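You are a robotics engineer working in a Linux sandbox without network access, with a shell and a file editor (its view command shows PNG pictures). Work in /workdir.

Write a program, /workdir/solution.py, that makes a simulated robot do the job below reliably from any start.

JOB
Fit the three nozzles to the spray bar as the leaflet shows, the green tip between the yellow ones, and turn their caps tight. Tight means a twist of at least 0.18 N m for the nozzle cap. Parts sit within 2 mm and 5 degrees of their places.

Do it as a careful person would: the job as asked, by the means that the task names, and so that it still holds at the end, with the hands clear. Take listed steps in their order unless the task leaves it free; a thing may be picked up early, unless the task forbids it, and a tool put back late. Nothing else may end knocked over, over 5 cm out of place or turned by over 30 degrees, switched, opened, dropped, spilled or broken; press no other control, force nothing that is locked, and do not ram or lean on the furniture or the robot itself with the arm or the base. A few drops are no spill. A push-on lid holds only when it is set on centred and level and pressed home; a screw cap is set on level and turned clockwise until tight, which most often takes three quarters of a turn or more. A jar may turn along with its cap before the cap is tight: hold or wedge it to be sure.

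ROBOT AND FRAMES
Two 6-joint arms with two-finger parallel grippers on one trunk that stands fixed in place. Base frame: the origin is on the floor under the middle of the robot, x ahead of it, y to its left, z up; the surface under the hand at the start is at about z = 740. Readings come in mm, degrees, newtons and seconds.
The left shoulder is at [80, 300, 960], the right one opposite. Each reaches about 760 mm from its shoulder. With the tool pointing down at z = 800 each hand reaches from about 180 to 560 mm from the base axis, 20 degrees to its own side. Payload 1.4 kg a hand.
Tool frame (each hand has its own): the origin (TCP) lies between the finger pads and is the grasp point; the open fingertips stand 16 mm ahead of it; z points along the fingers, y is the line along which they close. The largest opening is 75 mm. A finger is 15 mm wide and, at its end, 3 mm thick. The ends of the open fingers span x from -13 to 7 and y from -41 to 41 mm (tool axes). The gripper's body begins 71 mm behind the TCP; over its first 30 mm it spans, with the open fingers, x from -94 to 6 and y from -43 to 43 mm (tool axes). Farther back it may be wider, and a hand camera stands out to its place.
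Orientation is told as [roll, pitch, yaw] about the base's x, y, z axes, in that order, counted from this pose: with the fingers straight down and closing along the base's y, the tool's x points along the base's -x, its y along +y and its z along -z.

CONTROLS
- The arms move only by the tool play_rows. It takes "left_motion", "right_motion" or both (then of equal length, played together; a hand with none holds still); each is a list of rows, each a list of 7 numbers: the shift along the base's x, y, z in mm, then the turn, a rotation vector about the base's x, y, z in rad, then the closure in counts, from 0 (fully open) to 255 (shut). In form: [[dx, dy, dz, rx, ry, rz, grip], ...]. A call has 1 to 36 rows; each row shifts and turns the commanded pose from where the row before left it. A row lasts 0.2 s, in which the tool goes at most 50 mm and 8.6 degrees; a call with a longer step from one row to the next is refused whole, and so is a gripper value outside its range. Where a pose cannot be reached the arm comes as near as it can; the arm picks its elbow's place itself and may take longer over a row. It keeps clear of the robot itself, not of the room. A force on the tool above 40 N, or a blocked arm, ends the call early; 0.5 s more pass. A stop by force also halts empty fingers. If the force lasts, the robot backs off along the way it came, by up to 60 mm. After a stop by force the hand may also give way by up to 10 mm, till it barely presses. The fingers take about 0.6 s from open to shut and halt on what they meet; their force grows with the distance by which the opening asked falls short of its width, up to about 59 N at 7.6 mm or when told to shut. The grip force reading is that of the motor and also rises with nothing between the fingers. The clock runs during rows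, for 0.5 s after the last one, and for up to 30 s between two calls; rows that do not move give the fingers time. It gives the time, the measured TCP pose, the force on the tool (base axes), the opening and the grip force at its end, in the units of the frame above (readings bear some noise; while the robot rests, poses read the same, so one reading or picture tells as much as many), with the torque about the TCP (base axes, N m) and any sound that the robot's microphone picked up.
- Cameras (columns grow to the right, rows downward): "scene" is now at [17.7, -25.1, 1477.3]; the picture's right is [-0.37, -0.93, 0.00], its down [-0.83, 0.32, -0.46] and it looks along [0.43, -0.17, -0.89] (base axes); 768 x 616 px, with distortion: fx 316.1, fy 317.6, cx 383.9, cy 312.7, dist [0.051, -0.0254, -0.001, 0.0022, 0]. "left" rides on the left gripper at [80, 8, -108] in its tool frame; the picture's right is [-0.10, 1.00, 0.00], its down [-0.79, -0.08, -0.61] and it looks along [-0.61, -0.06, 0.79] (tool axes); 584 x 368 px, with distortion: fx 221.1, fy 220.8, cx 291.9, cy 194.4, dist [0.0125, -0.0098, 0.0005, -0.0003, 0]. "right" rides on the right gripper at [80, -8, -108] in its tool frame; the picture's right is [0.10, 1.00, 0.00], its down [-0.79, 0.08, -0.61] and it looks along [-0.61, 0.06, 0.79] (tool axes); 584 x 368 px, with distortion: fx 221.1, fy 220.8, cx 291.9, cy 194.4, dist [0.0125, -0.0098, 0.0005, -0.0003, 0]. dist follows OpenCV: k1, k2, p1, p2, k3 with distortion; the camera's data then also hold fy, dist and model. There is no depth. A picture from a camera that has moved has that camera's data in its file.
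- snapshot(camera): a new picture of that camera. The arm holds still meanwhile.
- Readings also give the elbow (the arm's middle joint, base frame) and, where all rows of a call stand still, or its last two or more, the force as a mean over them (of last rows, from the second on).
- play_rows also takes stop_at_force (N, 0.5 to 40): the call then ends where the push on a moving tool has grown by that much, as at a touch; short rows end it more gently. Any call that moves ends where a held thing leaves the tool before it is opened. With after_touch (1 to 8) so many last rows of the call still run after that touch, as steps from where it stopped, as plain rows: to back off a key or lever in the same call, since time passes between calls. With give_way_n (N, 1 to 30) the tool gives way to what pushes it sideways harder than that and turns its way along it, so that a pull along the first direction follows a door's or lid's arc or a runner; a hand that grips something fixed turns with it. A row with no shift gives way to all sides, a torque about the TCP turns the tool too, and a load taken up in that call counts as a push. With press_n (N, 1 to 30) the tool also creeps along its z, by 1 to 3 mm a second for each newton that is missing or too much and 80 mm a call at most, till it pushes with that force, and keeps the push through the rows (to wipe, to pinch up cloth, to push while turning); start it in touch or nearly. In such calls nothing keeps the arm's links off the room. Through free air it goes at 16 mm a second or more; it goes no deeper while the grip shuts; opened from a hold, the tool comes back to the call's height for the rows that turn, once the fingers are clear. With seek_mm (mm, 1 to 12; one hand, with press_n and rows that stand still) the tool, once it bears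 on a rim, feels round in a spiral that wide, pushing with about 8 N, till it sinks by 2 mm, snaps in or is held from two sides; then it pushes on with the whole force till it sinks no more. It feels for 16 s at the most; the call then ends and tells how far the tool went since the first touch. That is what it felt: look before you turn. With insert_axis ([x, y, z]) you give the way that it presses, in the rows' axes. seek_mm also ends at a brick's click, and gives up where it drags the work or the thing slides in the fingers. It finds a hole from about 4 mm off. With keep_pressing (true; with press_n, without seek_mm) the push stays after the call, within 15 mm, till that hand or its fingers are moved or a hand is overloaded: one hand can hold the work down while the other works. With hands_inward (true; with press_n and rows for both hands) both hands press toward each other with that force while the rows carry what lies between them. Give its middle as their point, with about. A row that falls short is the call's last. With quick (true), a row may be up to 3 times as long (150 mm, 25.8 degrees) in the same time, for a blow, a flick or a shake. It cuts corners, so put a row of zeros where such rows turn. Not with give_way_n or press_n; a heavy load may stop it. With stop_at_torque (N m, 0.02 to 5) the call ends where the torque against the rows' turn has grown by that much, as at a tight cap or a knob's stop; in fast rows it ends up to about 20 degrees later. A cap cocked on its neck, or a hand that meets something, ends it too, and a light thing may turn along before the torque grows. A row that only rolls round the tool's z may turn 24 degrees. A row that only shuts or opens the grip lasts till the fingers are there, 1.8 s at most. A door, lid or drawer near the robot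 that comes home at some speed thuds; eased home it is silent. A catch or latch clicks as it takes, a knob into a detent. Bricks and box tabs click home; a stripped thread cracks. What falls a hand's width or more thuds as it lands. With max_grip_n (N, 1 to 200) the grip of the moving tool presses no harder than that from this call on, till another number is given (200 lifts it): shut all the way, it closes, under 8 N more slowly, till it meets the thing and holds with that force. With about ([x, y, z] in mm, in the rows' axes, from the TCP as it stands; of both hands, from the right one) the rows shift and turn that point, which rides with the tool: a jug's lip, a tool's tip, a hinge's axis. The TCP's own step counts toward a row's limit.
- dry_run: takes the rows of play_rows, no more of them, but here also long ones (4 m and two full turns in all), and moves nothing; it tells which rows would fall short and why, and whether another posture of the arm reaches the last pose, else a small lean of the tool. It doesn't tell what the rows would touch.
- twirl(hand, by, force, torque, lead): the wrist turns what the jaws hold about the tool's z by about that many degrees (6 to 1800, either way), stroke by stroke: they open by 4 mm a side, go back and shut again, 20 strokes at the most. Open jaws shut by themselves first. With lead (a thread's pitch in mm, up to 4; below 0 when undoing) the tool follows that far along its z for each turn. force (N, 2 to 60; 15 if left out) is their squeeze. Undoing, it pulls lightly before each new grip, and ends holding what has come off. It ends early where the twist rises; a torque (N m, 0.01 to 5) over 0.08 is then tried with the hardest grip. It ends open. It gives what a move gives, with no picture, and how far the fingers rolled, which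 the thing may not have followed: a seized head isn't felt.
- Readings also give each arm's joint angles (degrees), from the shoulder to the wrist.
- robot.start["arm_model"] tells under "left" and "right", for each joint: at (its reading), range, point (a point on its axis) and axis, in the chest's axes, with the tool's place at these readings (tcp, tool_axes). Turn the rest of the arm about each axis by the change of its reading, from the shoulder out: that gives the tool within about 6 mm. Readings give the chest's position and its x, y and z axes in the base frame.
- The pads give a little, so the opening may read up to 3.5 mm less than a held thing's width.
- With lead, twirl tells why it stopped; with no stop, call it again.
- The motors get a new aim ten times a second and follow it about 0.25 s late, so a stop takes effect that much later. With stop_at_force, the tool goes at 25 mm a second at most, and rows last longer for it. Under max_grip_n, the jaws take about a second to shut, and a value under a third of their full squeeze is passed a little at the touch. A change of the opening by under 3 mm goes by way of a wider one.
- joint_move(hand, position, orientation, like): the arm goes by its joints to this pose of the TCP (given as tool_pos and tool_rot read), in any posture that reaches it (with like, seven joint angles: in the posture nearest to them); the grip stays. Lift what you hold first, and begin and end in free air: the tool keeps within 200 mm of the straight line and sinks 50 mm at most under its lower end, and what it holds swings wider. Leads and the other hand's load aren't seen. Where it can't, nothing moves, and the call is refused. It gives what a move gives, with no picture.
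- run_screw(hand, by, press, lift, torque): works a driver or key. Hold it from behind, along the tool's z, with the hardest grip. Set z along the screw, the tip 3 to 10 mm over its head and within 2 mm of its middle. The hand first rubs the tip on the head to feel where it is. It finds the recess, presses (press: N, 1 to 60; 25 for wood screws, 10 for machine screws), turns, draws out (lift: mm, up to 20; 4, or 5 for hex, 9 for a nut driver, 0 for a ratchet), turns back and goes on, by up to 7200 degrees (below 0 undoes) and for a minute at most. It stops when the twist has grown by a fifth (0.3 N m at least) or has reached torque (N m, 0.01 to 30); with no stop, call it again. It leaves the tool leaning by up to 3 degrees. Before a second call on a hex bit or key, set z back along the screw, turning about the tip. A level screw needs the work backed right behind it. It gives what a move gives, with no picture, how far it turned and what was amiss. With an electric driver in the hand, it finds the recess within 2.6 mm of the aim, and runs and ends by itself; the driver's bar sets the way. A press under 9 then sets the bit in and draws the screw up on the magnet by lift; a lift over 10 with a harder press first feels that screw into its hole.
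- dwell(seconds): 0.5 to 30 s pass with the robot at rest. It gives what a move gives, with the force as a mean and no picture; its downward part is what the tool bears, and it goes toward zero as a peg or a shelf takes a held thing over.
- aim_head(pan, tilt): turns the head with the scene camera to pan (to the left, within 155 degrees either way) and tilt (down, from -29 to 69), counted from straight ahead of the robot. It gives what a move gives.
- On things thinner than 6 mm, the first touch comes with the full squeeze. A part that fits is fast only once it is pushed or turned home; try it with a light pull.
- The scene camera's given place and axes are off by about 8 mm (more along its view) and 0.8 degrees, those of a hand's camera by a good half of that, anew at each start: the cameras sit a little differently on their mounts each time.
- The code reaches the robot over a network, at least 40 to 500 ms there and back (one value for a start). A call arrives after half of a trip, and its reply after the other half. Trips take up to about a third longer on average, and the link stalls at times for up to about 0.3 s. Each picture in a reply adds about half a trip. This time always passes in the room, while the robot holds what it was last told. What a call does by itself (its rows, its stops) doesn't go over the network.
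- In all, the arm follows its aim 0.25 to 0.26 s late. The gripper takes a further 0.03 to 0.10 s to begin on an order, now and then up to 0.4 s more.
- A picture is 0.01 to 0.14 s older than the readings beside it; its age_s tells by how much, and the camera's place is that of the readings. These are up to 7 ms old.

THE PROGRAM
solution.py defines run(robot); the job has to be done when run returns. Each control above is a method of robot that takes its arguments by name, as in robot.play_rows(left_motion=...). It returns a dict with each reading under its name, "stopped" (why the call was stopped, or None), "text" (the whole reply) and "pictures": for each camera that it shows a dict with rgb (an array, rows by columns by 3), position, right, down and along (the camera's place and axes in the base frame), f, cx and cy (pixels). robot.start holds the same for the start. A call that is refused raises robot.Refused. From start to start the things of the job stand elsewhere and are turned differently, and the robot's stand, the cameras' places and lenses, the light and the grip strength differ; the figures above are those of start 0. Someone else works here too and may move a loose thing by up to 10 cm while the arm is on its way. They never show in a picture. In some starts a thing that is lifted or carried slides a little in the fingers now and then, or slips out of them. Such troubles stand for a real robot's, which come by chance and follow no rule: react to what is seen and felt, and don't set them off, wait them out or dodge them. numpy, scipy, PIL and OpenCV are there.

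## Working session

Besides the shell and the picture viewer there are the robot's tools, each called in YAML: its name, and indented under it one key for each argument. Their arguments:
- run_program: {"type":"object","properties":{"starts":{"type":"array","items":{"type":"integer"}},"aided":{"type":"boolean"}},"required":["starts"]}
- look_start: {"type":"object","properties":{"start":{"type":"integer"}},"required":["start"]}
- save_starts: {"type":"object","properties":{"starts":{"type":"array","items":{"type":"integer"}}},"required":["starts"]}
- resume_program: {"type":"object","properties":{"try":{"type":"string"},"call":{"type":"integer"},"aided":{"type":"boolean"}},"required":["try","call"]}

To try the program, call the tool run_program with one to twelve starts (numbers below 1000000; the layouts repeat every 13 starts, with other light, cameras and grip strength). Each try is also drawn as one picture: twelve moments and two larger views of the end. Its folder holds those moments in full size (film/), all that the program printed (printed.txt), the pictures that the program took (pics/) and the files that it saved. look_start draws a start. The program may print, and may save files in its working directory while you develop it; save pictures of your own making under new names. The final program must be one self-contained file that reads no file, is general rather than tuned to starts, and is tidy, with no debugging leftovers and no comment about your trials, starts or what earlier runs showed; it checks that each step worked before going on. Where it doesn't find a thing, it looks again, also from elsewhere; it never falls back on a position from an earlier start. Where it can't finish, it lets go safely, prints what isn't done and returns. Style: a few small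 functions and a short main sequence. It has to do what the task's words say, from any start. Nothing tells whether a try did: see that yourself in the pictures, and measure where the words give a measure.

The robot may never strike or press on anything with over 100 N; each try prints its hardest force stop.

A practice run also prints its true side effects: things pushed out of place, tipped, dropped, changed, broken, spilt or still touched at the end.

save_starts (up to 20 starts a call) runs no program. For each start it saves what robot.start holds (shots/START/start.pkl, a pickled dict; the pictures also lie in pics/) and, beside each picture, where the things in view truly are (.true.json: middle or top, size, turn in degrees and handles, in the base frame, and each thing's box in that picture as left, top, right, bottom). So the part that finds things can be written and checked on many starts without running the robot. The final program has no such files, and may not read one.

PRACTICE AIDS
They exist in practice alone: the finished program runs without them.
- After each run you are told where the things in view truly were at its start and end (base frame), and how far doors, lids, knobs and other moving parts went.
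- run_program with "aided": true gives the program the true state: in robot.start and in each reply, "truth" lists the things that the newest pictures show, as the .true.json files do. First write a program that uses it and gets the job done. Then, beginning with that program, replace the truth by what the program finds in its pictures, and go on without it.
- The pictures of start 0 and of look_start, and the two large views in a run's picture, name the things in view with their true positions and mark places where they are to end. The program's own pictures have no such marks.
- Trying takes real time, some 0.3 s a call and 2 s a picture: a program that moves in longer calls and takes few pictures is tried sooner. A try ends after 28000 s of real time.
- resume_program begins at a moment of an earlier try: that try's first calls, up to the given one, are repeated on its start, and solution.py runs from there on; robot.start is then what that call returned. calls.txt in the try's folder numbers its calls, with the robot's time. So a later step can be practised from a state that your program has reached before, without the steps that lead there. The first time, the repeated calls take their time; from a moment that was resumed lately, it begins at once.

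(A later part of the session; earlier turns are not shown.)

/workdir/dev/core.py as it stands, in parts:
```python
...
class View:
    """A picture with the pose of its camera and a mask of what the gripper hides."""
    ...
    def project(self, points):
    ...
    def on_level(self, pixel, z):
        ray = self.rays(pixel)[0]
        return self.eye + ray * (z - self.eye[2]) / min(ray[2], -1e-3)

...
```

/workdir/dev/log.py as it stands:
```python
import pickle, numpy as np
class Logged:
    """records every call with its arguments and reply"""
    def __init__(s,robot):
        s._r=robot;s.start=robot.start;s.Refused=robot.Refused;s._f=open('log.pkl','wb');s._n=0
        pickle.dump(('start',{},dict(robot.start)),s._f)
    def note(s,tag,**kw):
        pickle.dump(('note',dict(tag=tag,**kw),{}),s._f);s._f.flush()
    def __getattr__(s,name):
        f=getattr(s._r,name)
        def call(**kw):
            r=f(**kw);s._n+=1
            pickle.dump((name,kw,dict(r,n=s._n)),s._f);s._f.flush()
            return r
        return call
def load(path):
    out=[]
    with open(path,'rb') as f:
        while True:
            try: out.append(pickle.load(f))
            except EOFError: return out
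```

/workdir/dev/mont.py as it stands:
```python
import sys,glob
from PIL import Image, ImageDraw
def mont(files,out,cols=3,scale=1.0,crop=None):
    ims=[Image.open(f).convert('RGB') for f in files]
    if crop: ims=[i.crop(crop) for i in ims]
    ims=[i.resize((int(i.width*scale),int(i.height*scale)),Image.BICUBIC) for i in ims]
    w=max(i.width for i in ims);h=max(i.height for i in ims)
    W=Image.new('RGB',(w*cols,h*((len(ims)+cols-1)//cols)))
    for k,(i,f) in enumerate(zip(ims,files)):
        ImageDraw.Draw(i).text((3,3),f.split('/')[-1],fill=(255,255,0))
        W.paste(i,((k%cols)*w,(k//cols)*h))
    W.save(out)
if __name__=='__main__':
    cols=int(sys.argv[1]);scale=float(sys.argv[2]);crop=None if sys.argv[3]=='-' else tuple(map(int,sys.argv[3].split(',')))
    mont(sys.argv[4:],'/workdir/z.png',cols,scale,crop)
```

View /workdir/z.png

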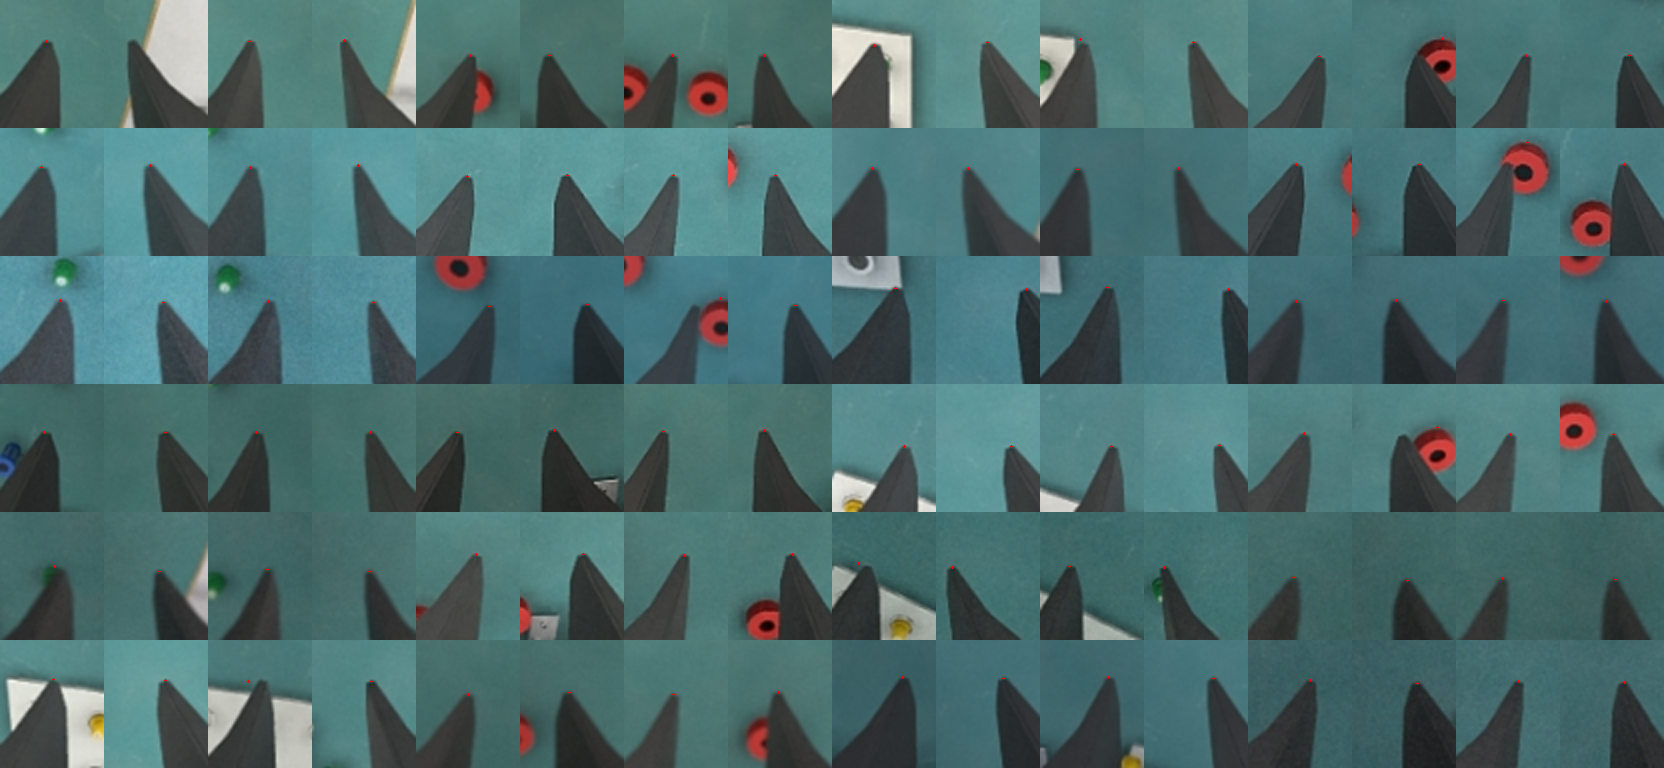

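```bash
cd /workdir && python3 dev/mont.py 3 1 100,90,668,370 $(for s in 13 14 15 16 17 18 19 20 21 22 23 24; do ls runs/007_start$s/pics/*scene.png | tail -1; done)
```

```text
(no output)
```

View /workdir/z.png

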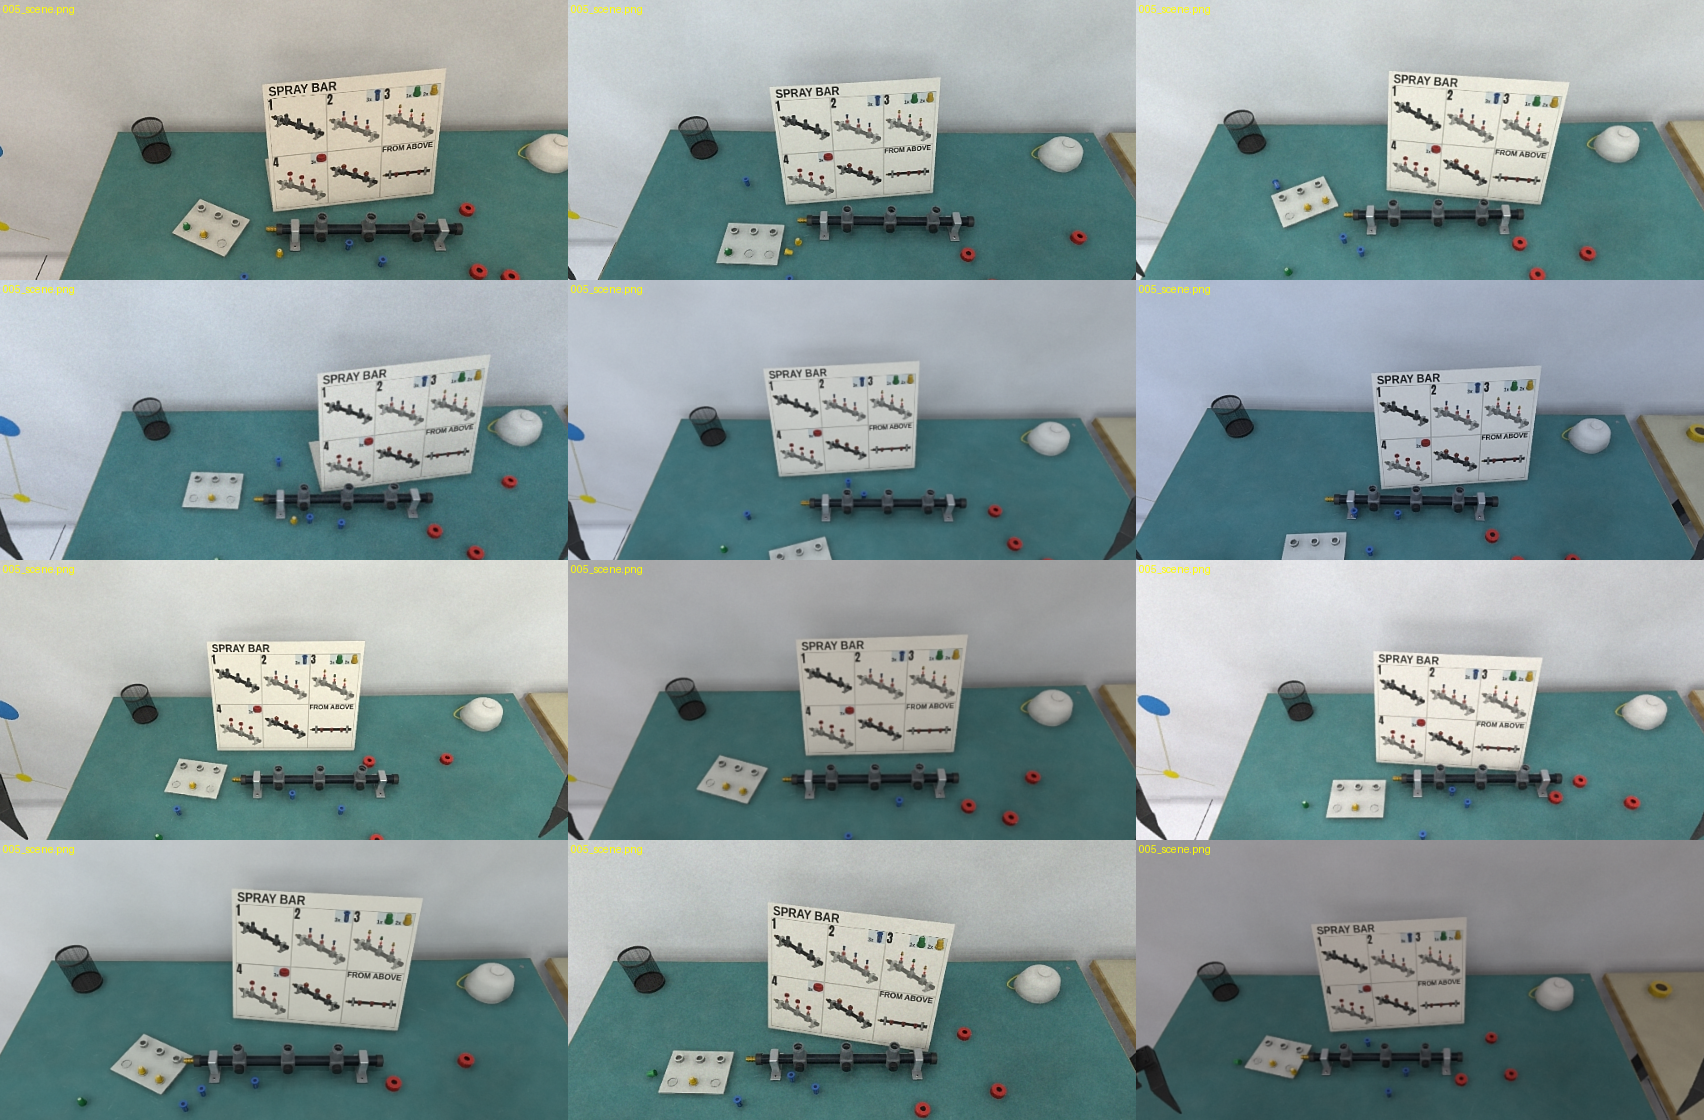

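```bash
cd /workdir && sed -n 225,252p dev/core.py; cat > dev/t3.py <<'E'
from core import *
from log import load
np.set_printoptions(precision=2,suppress=True,linewidth=220)
def chroma(rgb):
    l=np.log(cv2.GaussianBlur(rgb,(0,0),.8)+10);return np.dstack([l[...,0]-l[...,1],l[...,2]-l[...,1],l[...,1]])
res={};tops=[]
for st in range(13,25):
    L=load(f'../runs/007_start{st}/log.pkl')
    r=[r for n,k,r in L if n=='snapshot' and k['camera']=='scene'][0]
    v=View(r['pictures']['scene'])
    xs,ys=np.meshgrid(np.arange(900,150,-3.),np.arange(800,-800,-3.),indexing='ij')
    P=np.dstack([xs,ys,0*xs+745]);uv=v.project(P).astype(np.float32)
    top=cv2.remap(v.rgb,uv,None,cv2.INTER_LINEAR);tops.append(top.astype(np.uint8))
    c=chroma(v.rgb);ct=cv2.remap(c,uv,None,cv2.INTER_LINEAR);t=np.median(ct[100:200,100:430].reshape(-1,3),0);c-=t
    print(st,t,(ct[200:215,100:430].reshape(-1,3)).std(0))
    for th in r['truth']:
        k=th['name'];b=th['box']
        if 'holder' in k or 'leaf' in k: 
            res.setdefault(k,[]).append(np.median(c[b[1]+8:b[3]-8,b[0]+8:b[2]-8].reshape(-1,3),0));continue
        u=v.project(np.array(th['centre'])).round().astype(int)
        p=c[u[1]-9:u[1]+10,u[0]-9:u[0]+10].reshape(-1,3)
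        d={'b':(0,1,0),'y':(0,-1,0),'g':(-.5,-1,0),'n':(1,0,0)}[k[0]]
        res.setdefault(k,[]).append(p[(p@d).argmax()])
for k in res: print(k,np.min(res[k],0),np.median(res[k],0),np.max(res[k],0))
print(np.array(res['green nozzle tip']))
cv2.imwrite('../z.png',np.vstack([np.hstack(tops[i:i+3]) for i in range(0,12,3)])[...,::-1])
E
cd dev && python3 t3.py
```

```text
        self.dist = np.array(picture.get("dist", np.zeros(5)), float)
        self.hidden = np.zeros(self.rgb.shape[:2], bool)

    @property
    def eye(self):
        return self.pose[:3, 3]

    def local(self, points):
        return (points - self.eye) @ self.pose[:3, :3]

    def project(self, points):
        Q = self.local(points)
        x, y = np.moveaxis(np.clip(Q[..., :2] / np.maximum(Q[..., 2:], 1e-3), -1.8, 1.8), -1, 0)
        r = x * x + y * y
        k1, k2, p1, p2, k3 = self.dist
        gain = 1 + r * (k1 + r * (k2 + r * k3))
        return self.centre + self.focal * np.stack([x * gain + 2 * p1 * x * y + p2 * (r + 2 * x * x),
                                                    y * gain + 2 * p2 * x * y + p1 * (r + 2 * y * y)], -1)

    def rays(self, pixels):
        K = np.array([[self.focal[0], 0, self.centre[0]], [0, self.focal[1], self.centre[1]], [0, 0, 1]])
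        flat = cv2.undistortPoints(np.array(pixels, float).reshape(-1, 1, 2), K, self.dist).reshape(-1, 2)
        return unit(np.c_[flat, np.ones(len(flat))] @ self.pose[:3, :3].T)

    def on_level(self, pixel, z):
        ray = self.rays(pixel)[0]
        return self.eye + ray * (z - self.eye[2]) / min(ray[2], -1e-3)

13 [-0.38 -0.06  4.79] [0.05 0.01 0.08]Traceback (most recent call last):
  File "/workdir/dev/t3.py", line 17, in <module>
    k=th['name'];b=th['box']
                   ~~^^^^^^^
KeyError: 'box'
```

View /workdir/z.png

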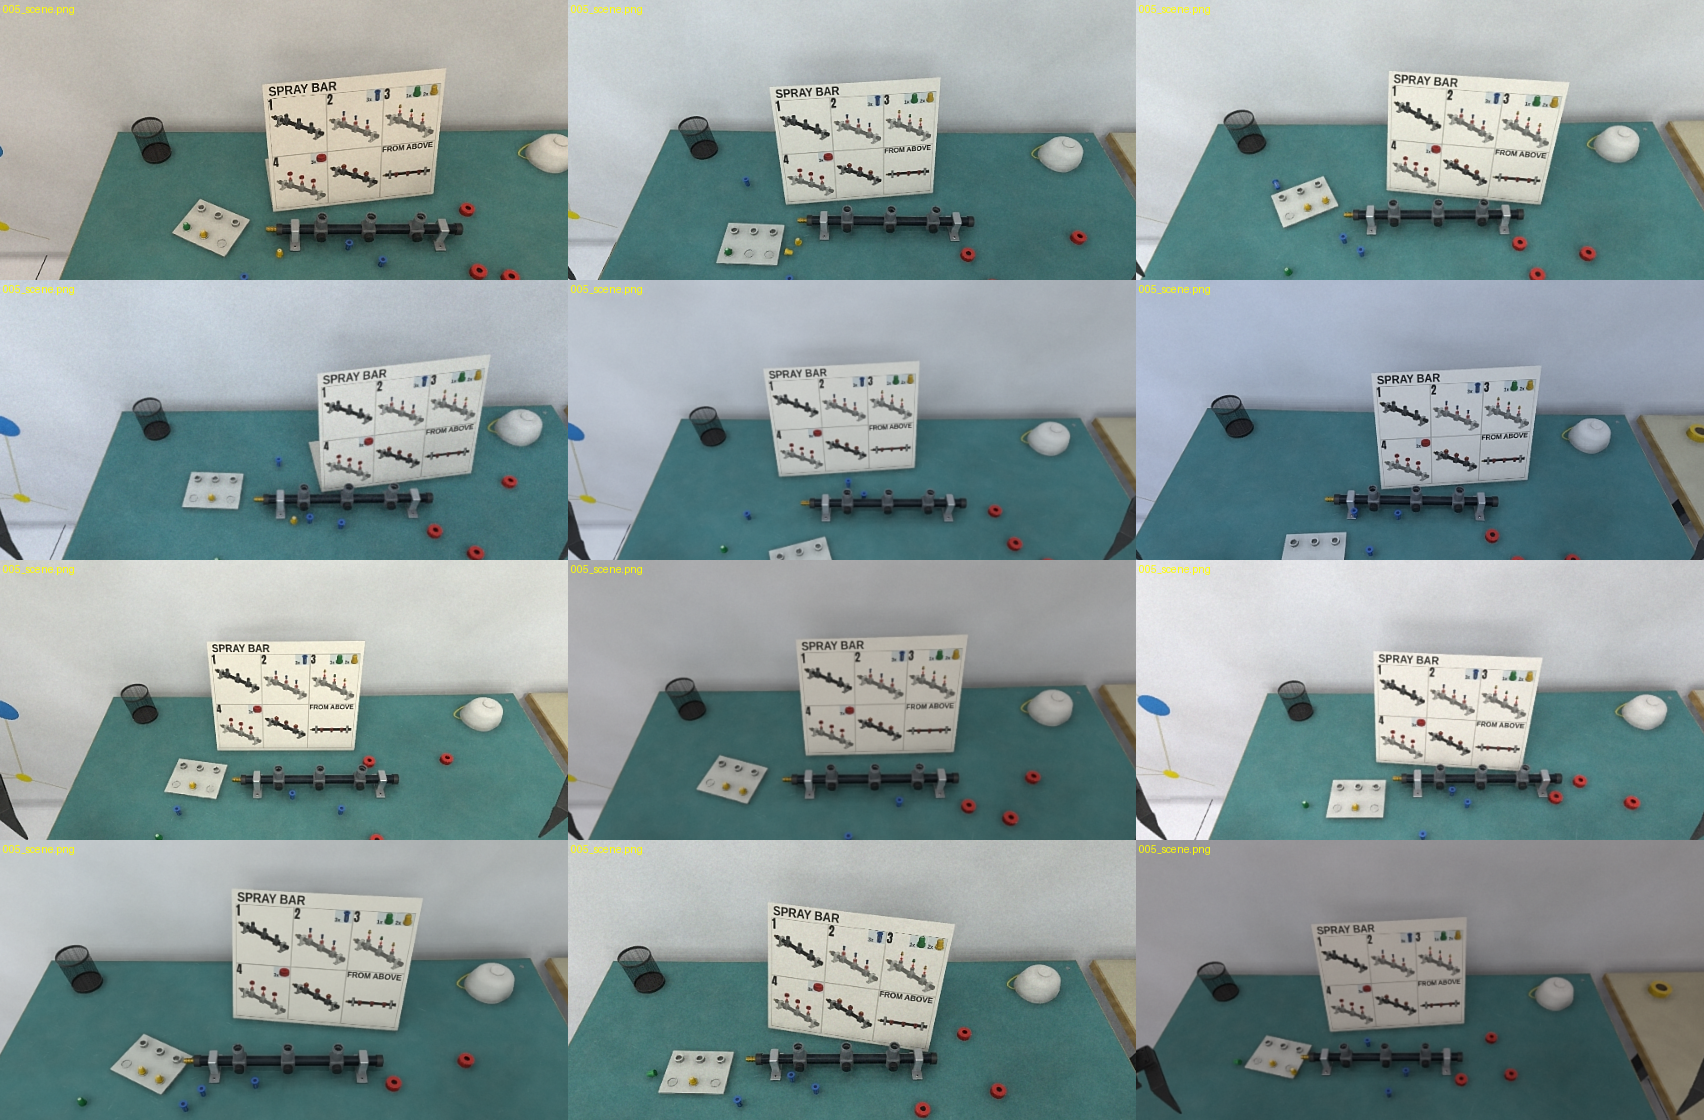

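```bash
cd /workdir/dev && sed -i "s/k=th\['name'\];b=th\['box'\]/k=th['name'];u=v.project(np.array(th['centre'])).round().astype(int);b=np.r_[u-20,u+20]/" t3.py && python3 t3.py
```

```text
13 [-0.38 -0.06  4.79] [0.05 0.01 0.08]
14 [-0.45  0.    4.77] [0.02 0.01 0.05]
15 [-0.44 -0.    4.91] [0.02 0.01 0.05]
16 [-0.47  0.04  4.83] [0.02 0.01 0.05]
17 [-0.46  0.05  4.77] [0.02 0.01 0.05]
18 [-0.47  0.1   4.71] [0.02 0.01 0.03]
19 [-0.42 -0.04  4.9 ] [0.02 0.01 0.06]
20 [-0.42  0.    4.67] [0.02 0.   0.04]
21 [-0.41  0.    4.94] [0.02 0.01 0.06]
22 [-0.44 -0.    4.74] [0.02 0.   0.04]
23 [-0.44 -0.02  4.8 ] [0.02 0.01 0.05]
24 [-0.4   0.01  4.49] [0.02 0.01 0.05]
blue strainer [-0.11  0.45 -0.74] [-0.01  0.49 -0.5 ] [ 0.08  0.55 -0.23]
yellow nozzle tip [ 0.55 -1.82 -0.  ] [ 0.6  -1.16  0.09] [ 0.63 -0.78  0.25]
green nozzle tip [-0.75 -0.58 -0.49] [-0.67 -0.55 -0.27] [-0.28 -0.44 -0.16]
nozzle cap [ 1.52 -0.11 -2.13] [ 1.61 -0.05 -1.39] [ 1.98  0.01 -0.65]
nozzle parts holder [ 0.41 -0.04  0.46] [ 0.41 -0.04  0.48] [ 0.42 -0.03  0.51]
[[-0.28 -0.5  -0.16]
 [-0.44 -0.54 -0.22]
 [-0.69 -0.57 -0.29]
 [-0.69 -0.55 -0.24]
 [-0.75 -0.54 -0.26]
 [-0.72 -0.58 -0.49]
 [-0.68 -0.56 -0.31]
 [-0.68 -0.56 -0.28]
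 [-0.51 -0.44 -0.25]
 [-0.66 -0.58 -0.29]
 [-0.59 -0.53 -0.4 ]
 [-0.53 -0.48 -0.26]]
```

View /workdir/z.png

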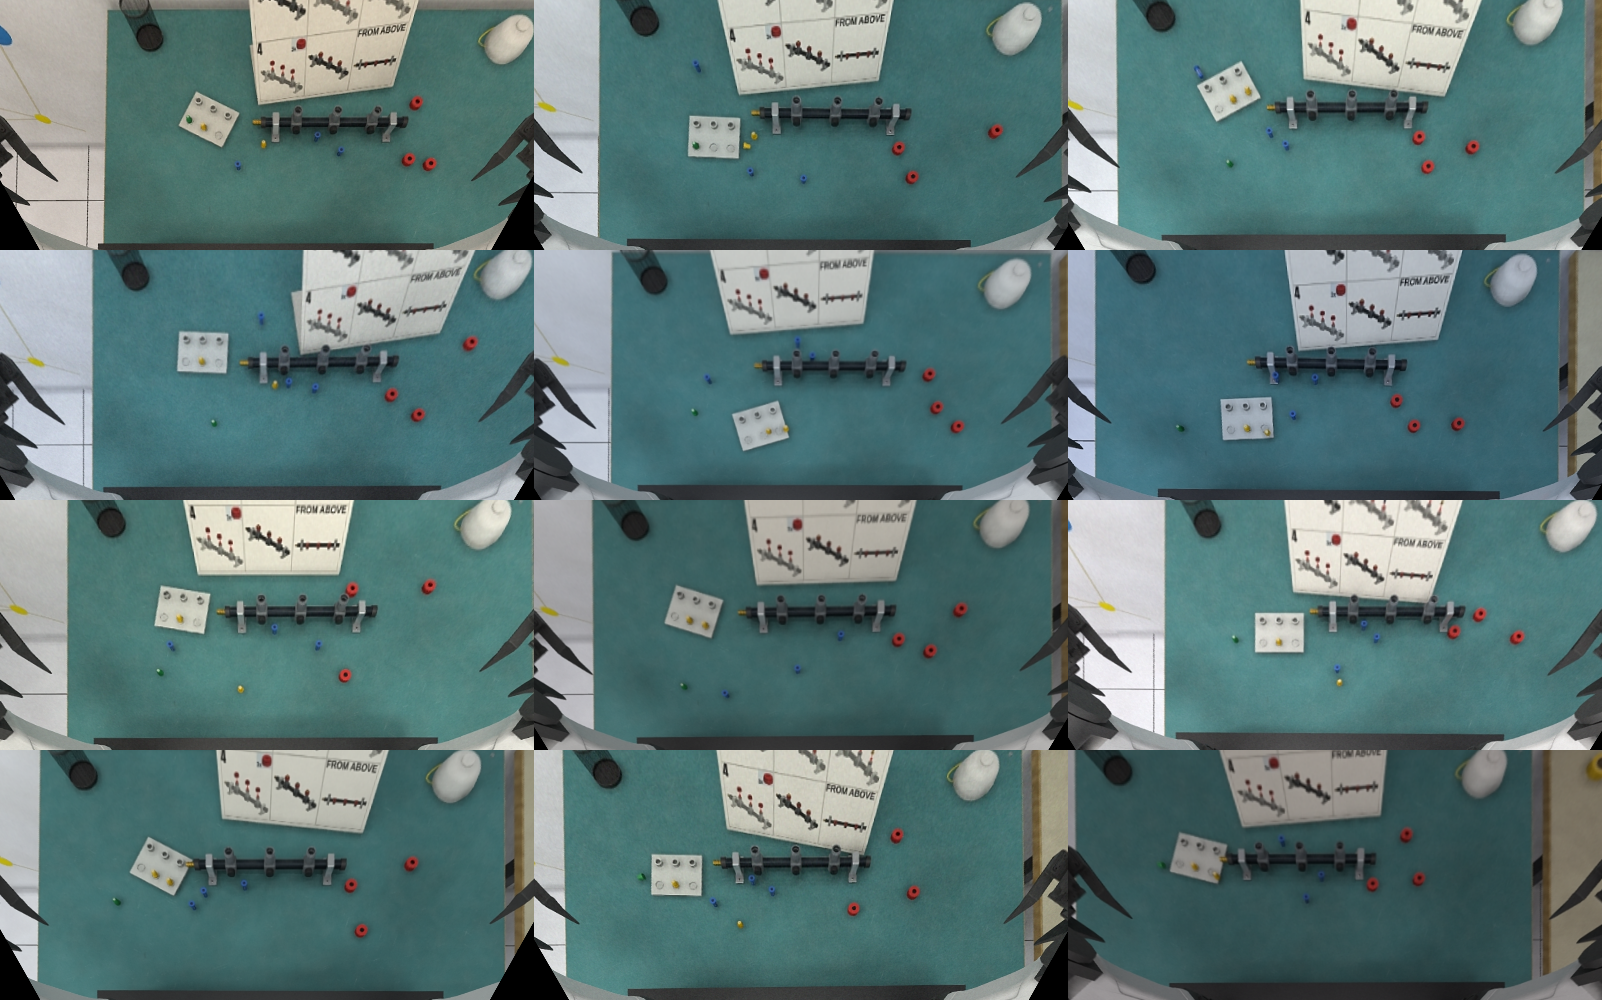

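```bash
cd /workdir/dev && sed -n 252,262p core.py && cat > t4.py <<'E'
from core import *
from log import load
np.set_printoptions(precision=1,suppress=True,linewidth=220)
L=load(f'../runs/007_start19/log.pkl')
r=[r for n,k,r in L if n=='snapshot' and k['camera']=='scene'][0]
v=View(r['pictures']['scene'])
for px,z in (((318,279),740),((455,279),740),((308,171),1005),((464,171),1005)):print(v.on_level(px,z))
s=L[0][2];print(s['arm_model']['left']['range'], [k for k in s])
E
python3 t4.py
```

```text
    def sees(self, points, margin=2):
        uv = self.project(points)
        inside = ((uv > margin) & (uv < np.array(self.hidden.shape[::-1]) - 1 - margin)).all(-1)
        at = np.where(inside[..., None], uv, 0).round().astype(int)
        return inside & (self.local(points)[..., 2] > 15) & ~self.hidden[at[..., 1], at[..., 0]]

    def sample(self, image, points):
        uv = self.project(points).astype(np.float32)
        return cv2.remap(image, uv.reshape(len(uv), -1, 2), None, cv2.INTER_LINEAR).reshape(
            uv.shape[:-1] + image.shape[2:])
[685.  205.9 740. ]
[ 684.6 -221.5  740. ]
[ 832.8  203.9 1005. ]
[ 831.2 -213.7 1005. ]
[[-148.0, 173.0], [-88.0, 118.0], [0.0, 0.0], [2.0, 175.0], [-88.0, 88.0], [2.0, 178.0], [-118.0, 118.0]] ['stopped', 'text', 'time_s', 'left_tool_pos', 'left_tool_rot', 'left_contact_force', 'left_moment', 'left_width', 'left_grip_force', 'left_joint angles', 'left_elbow', 'right_tool_pos', 'right_tool_rot', 'right_contact_force', 'right_moment', 'right_width', 'right_grip_force', 'right_joint angles', 'right_elbow', 'chest position', 'chest axes', 'head pan, tilt', 'truth', 'pictures', 'arm_model']
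```

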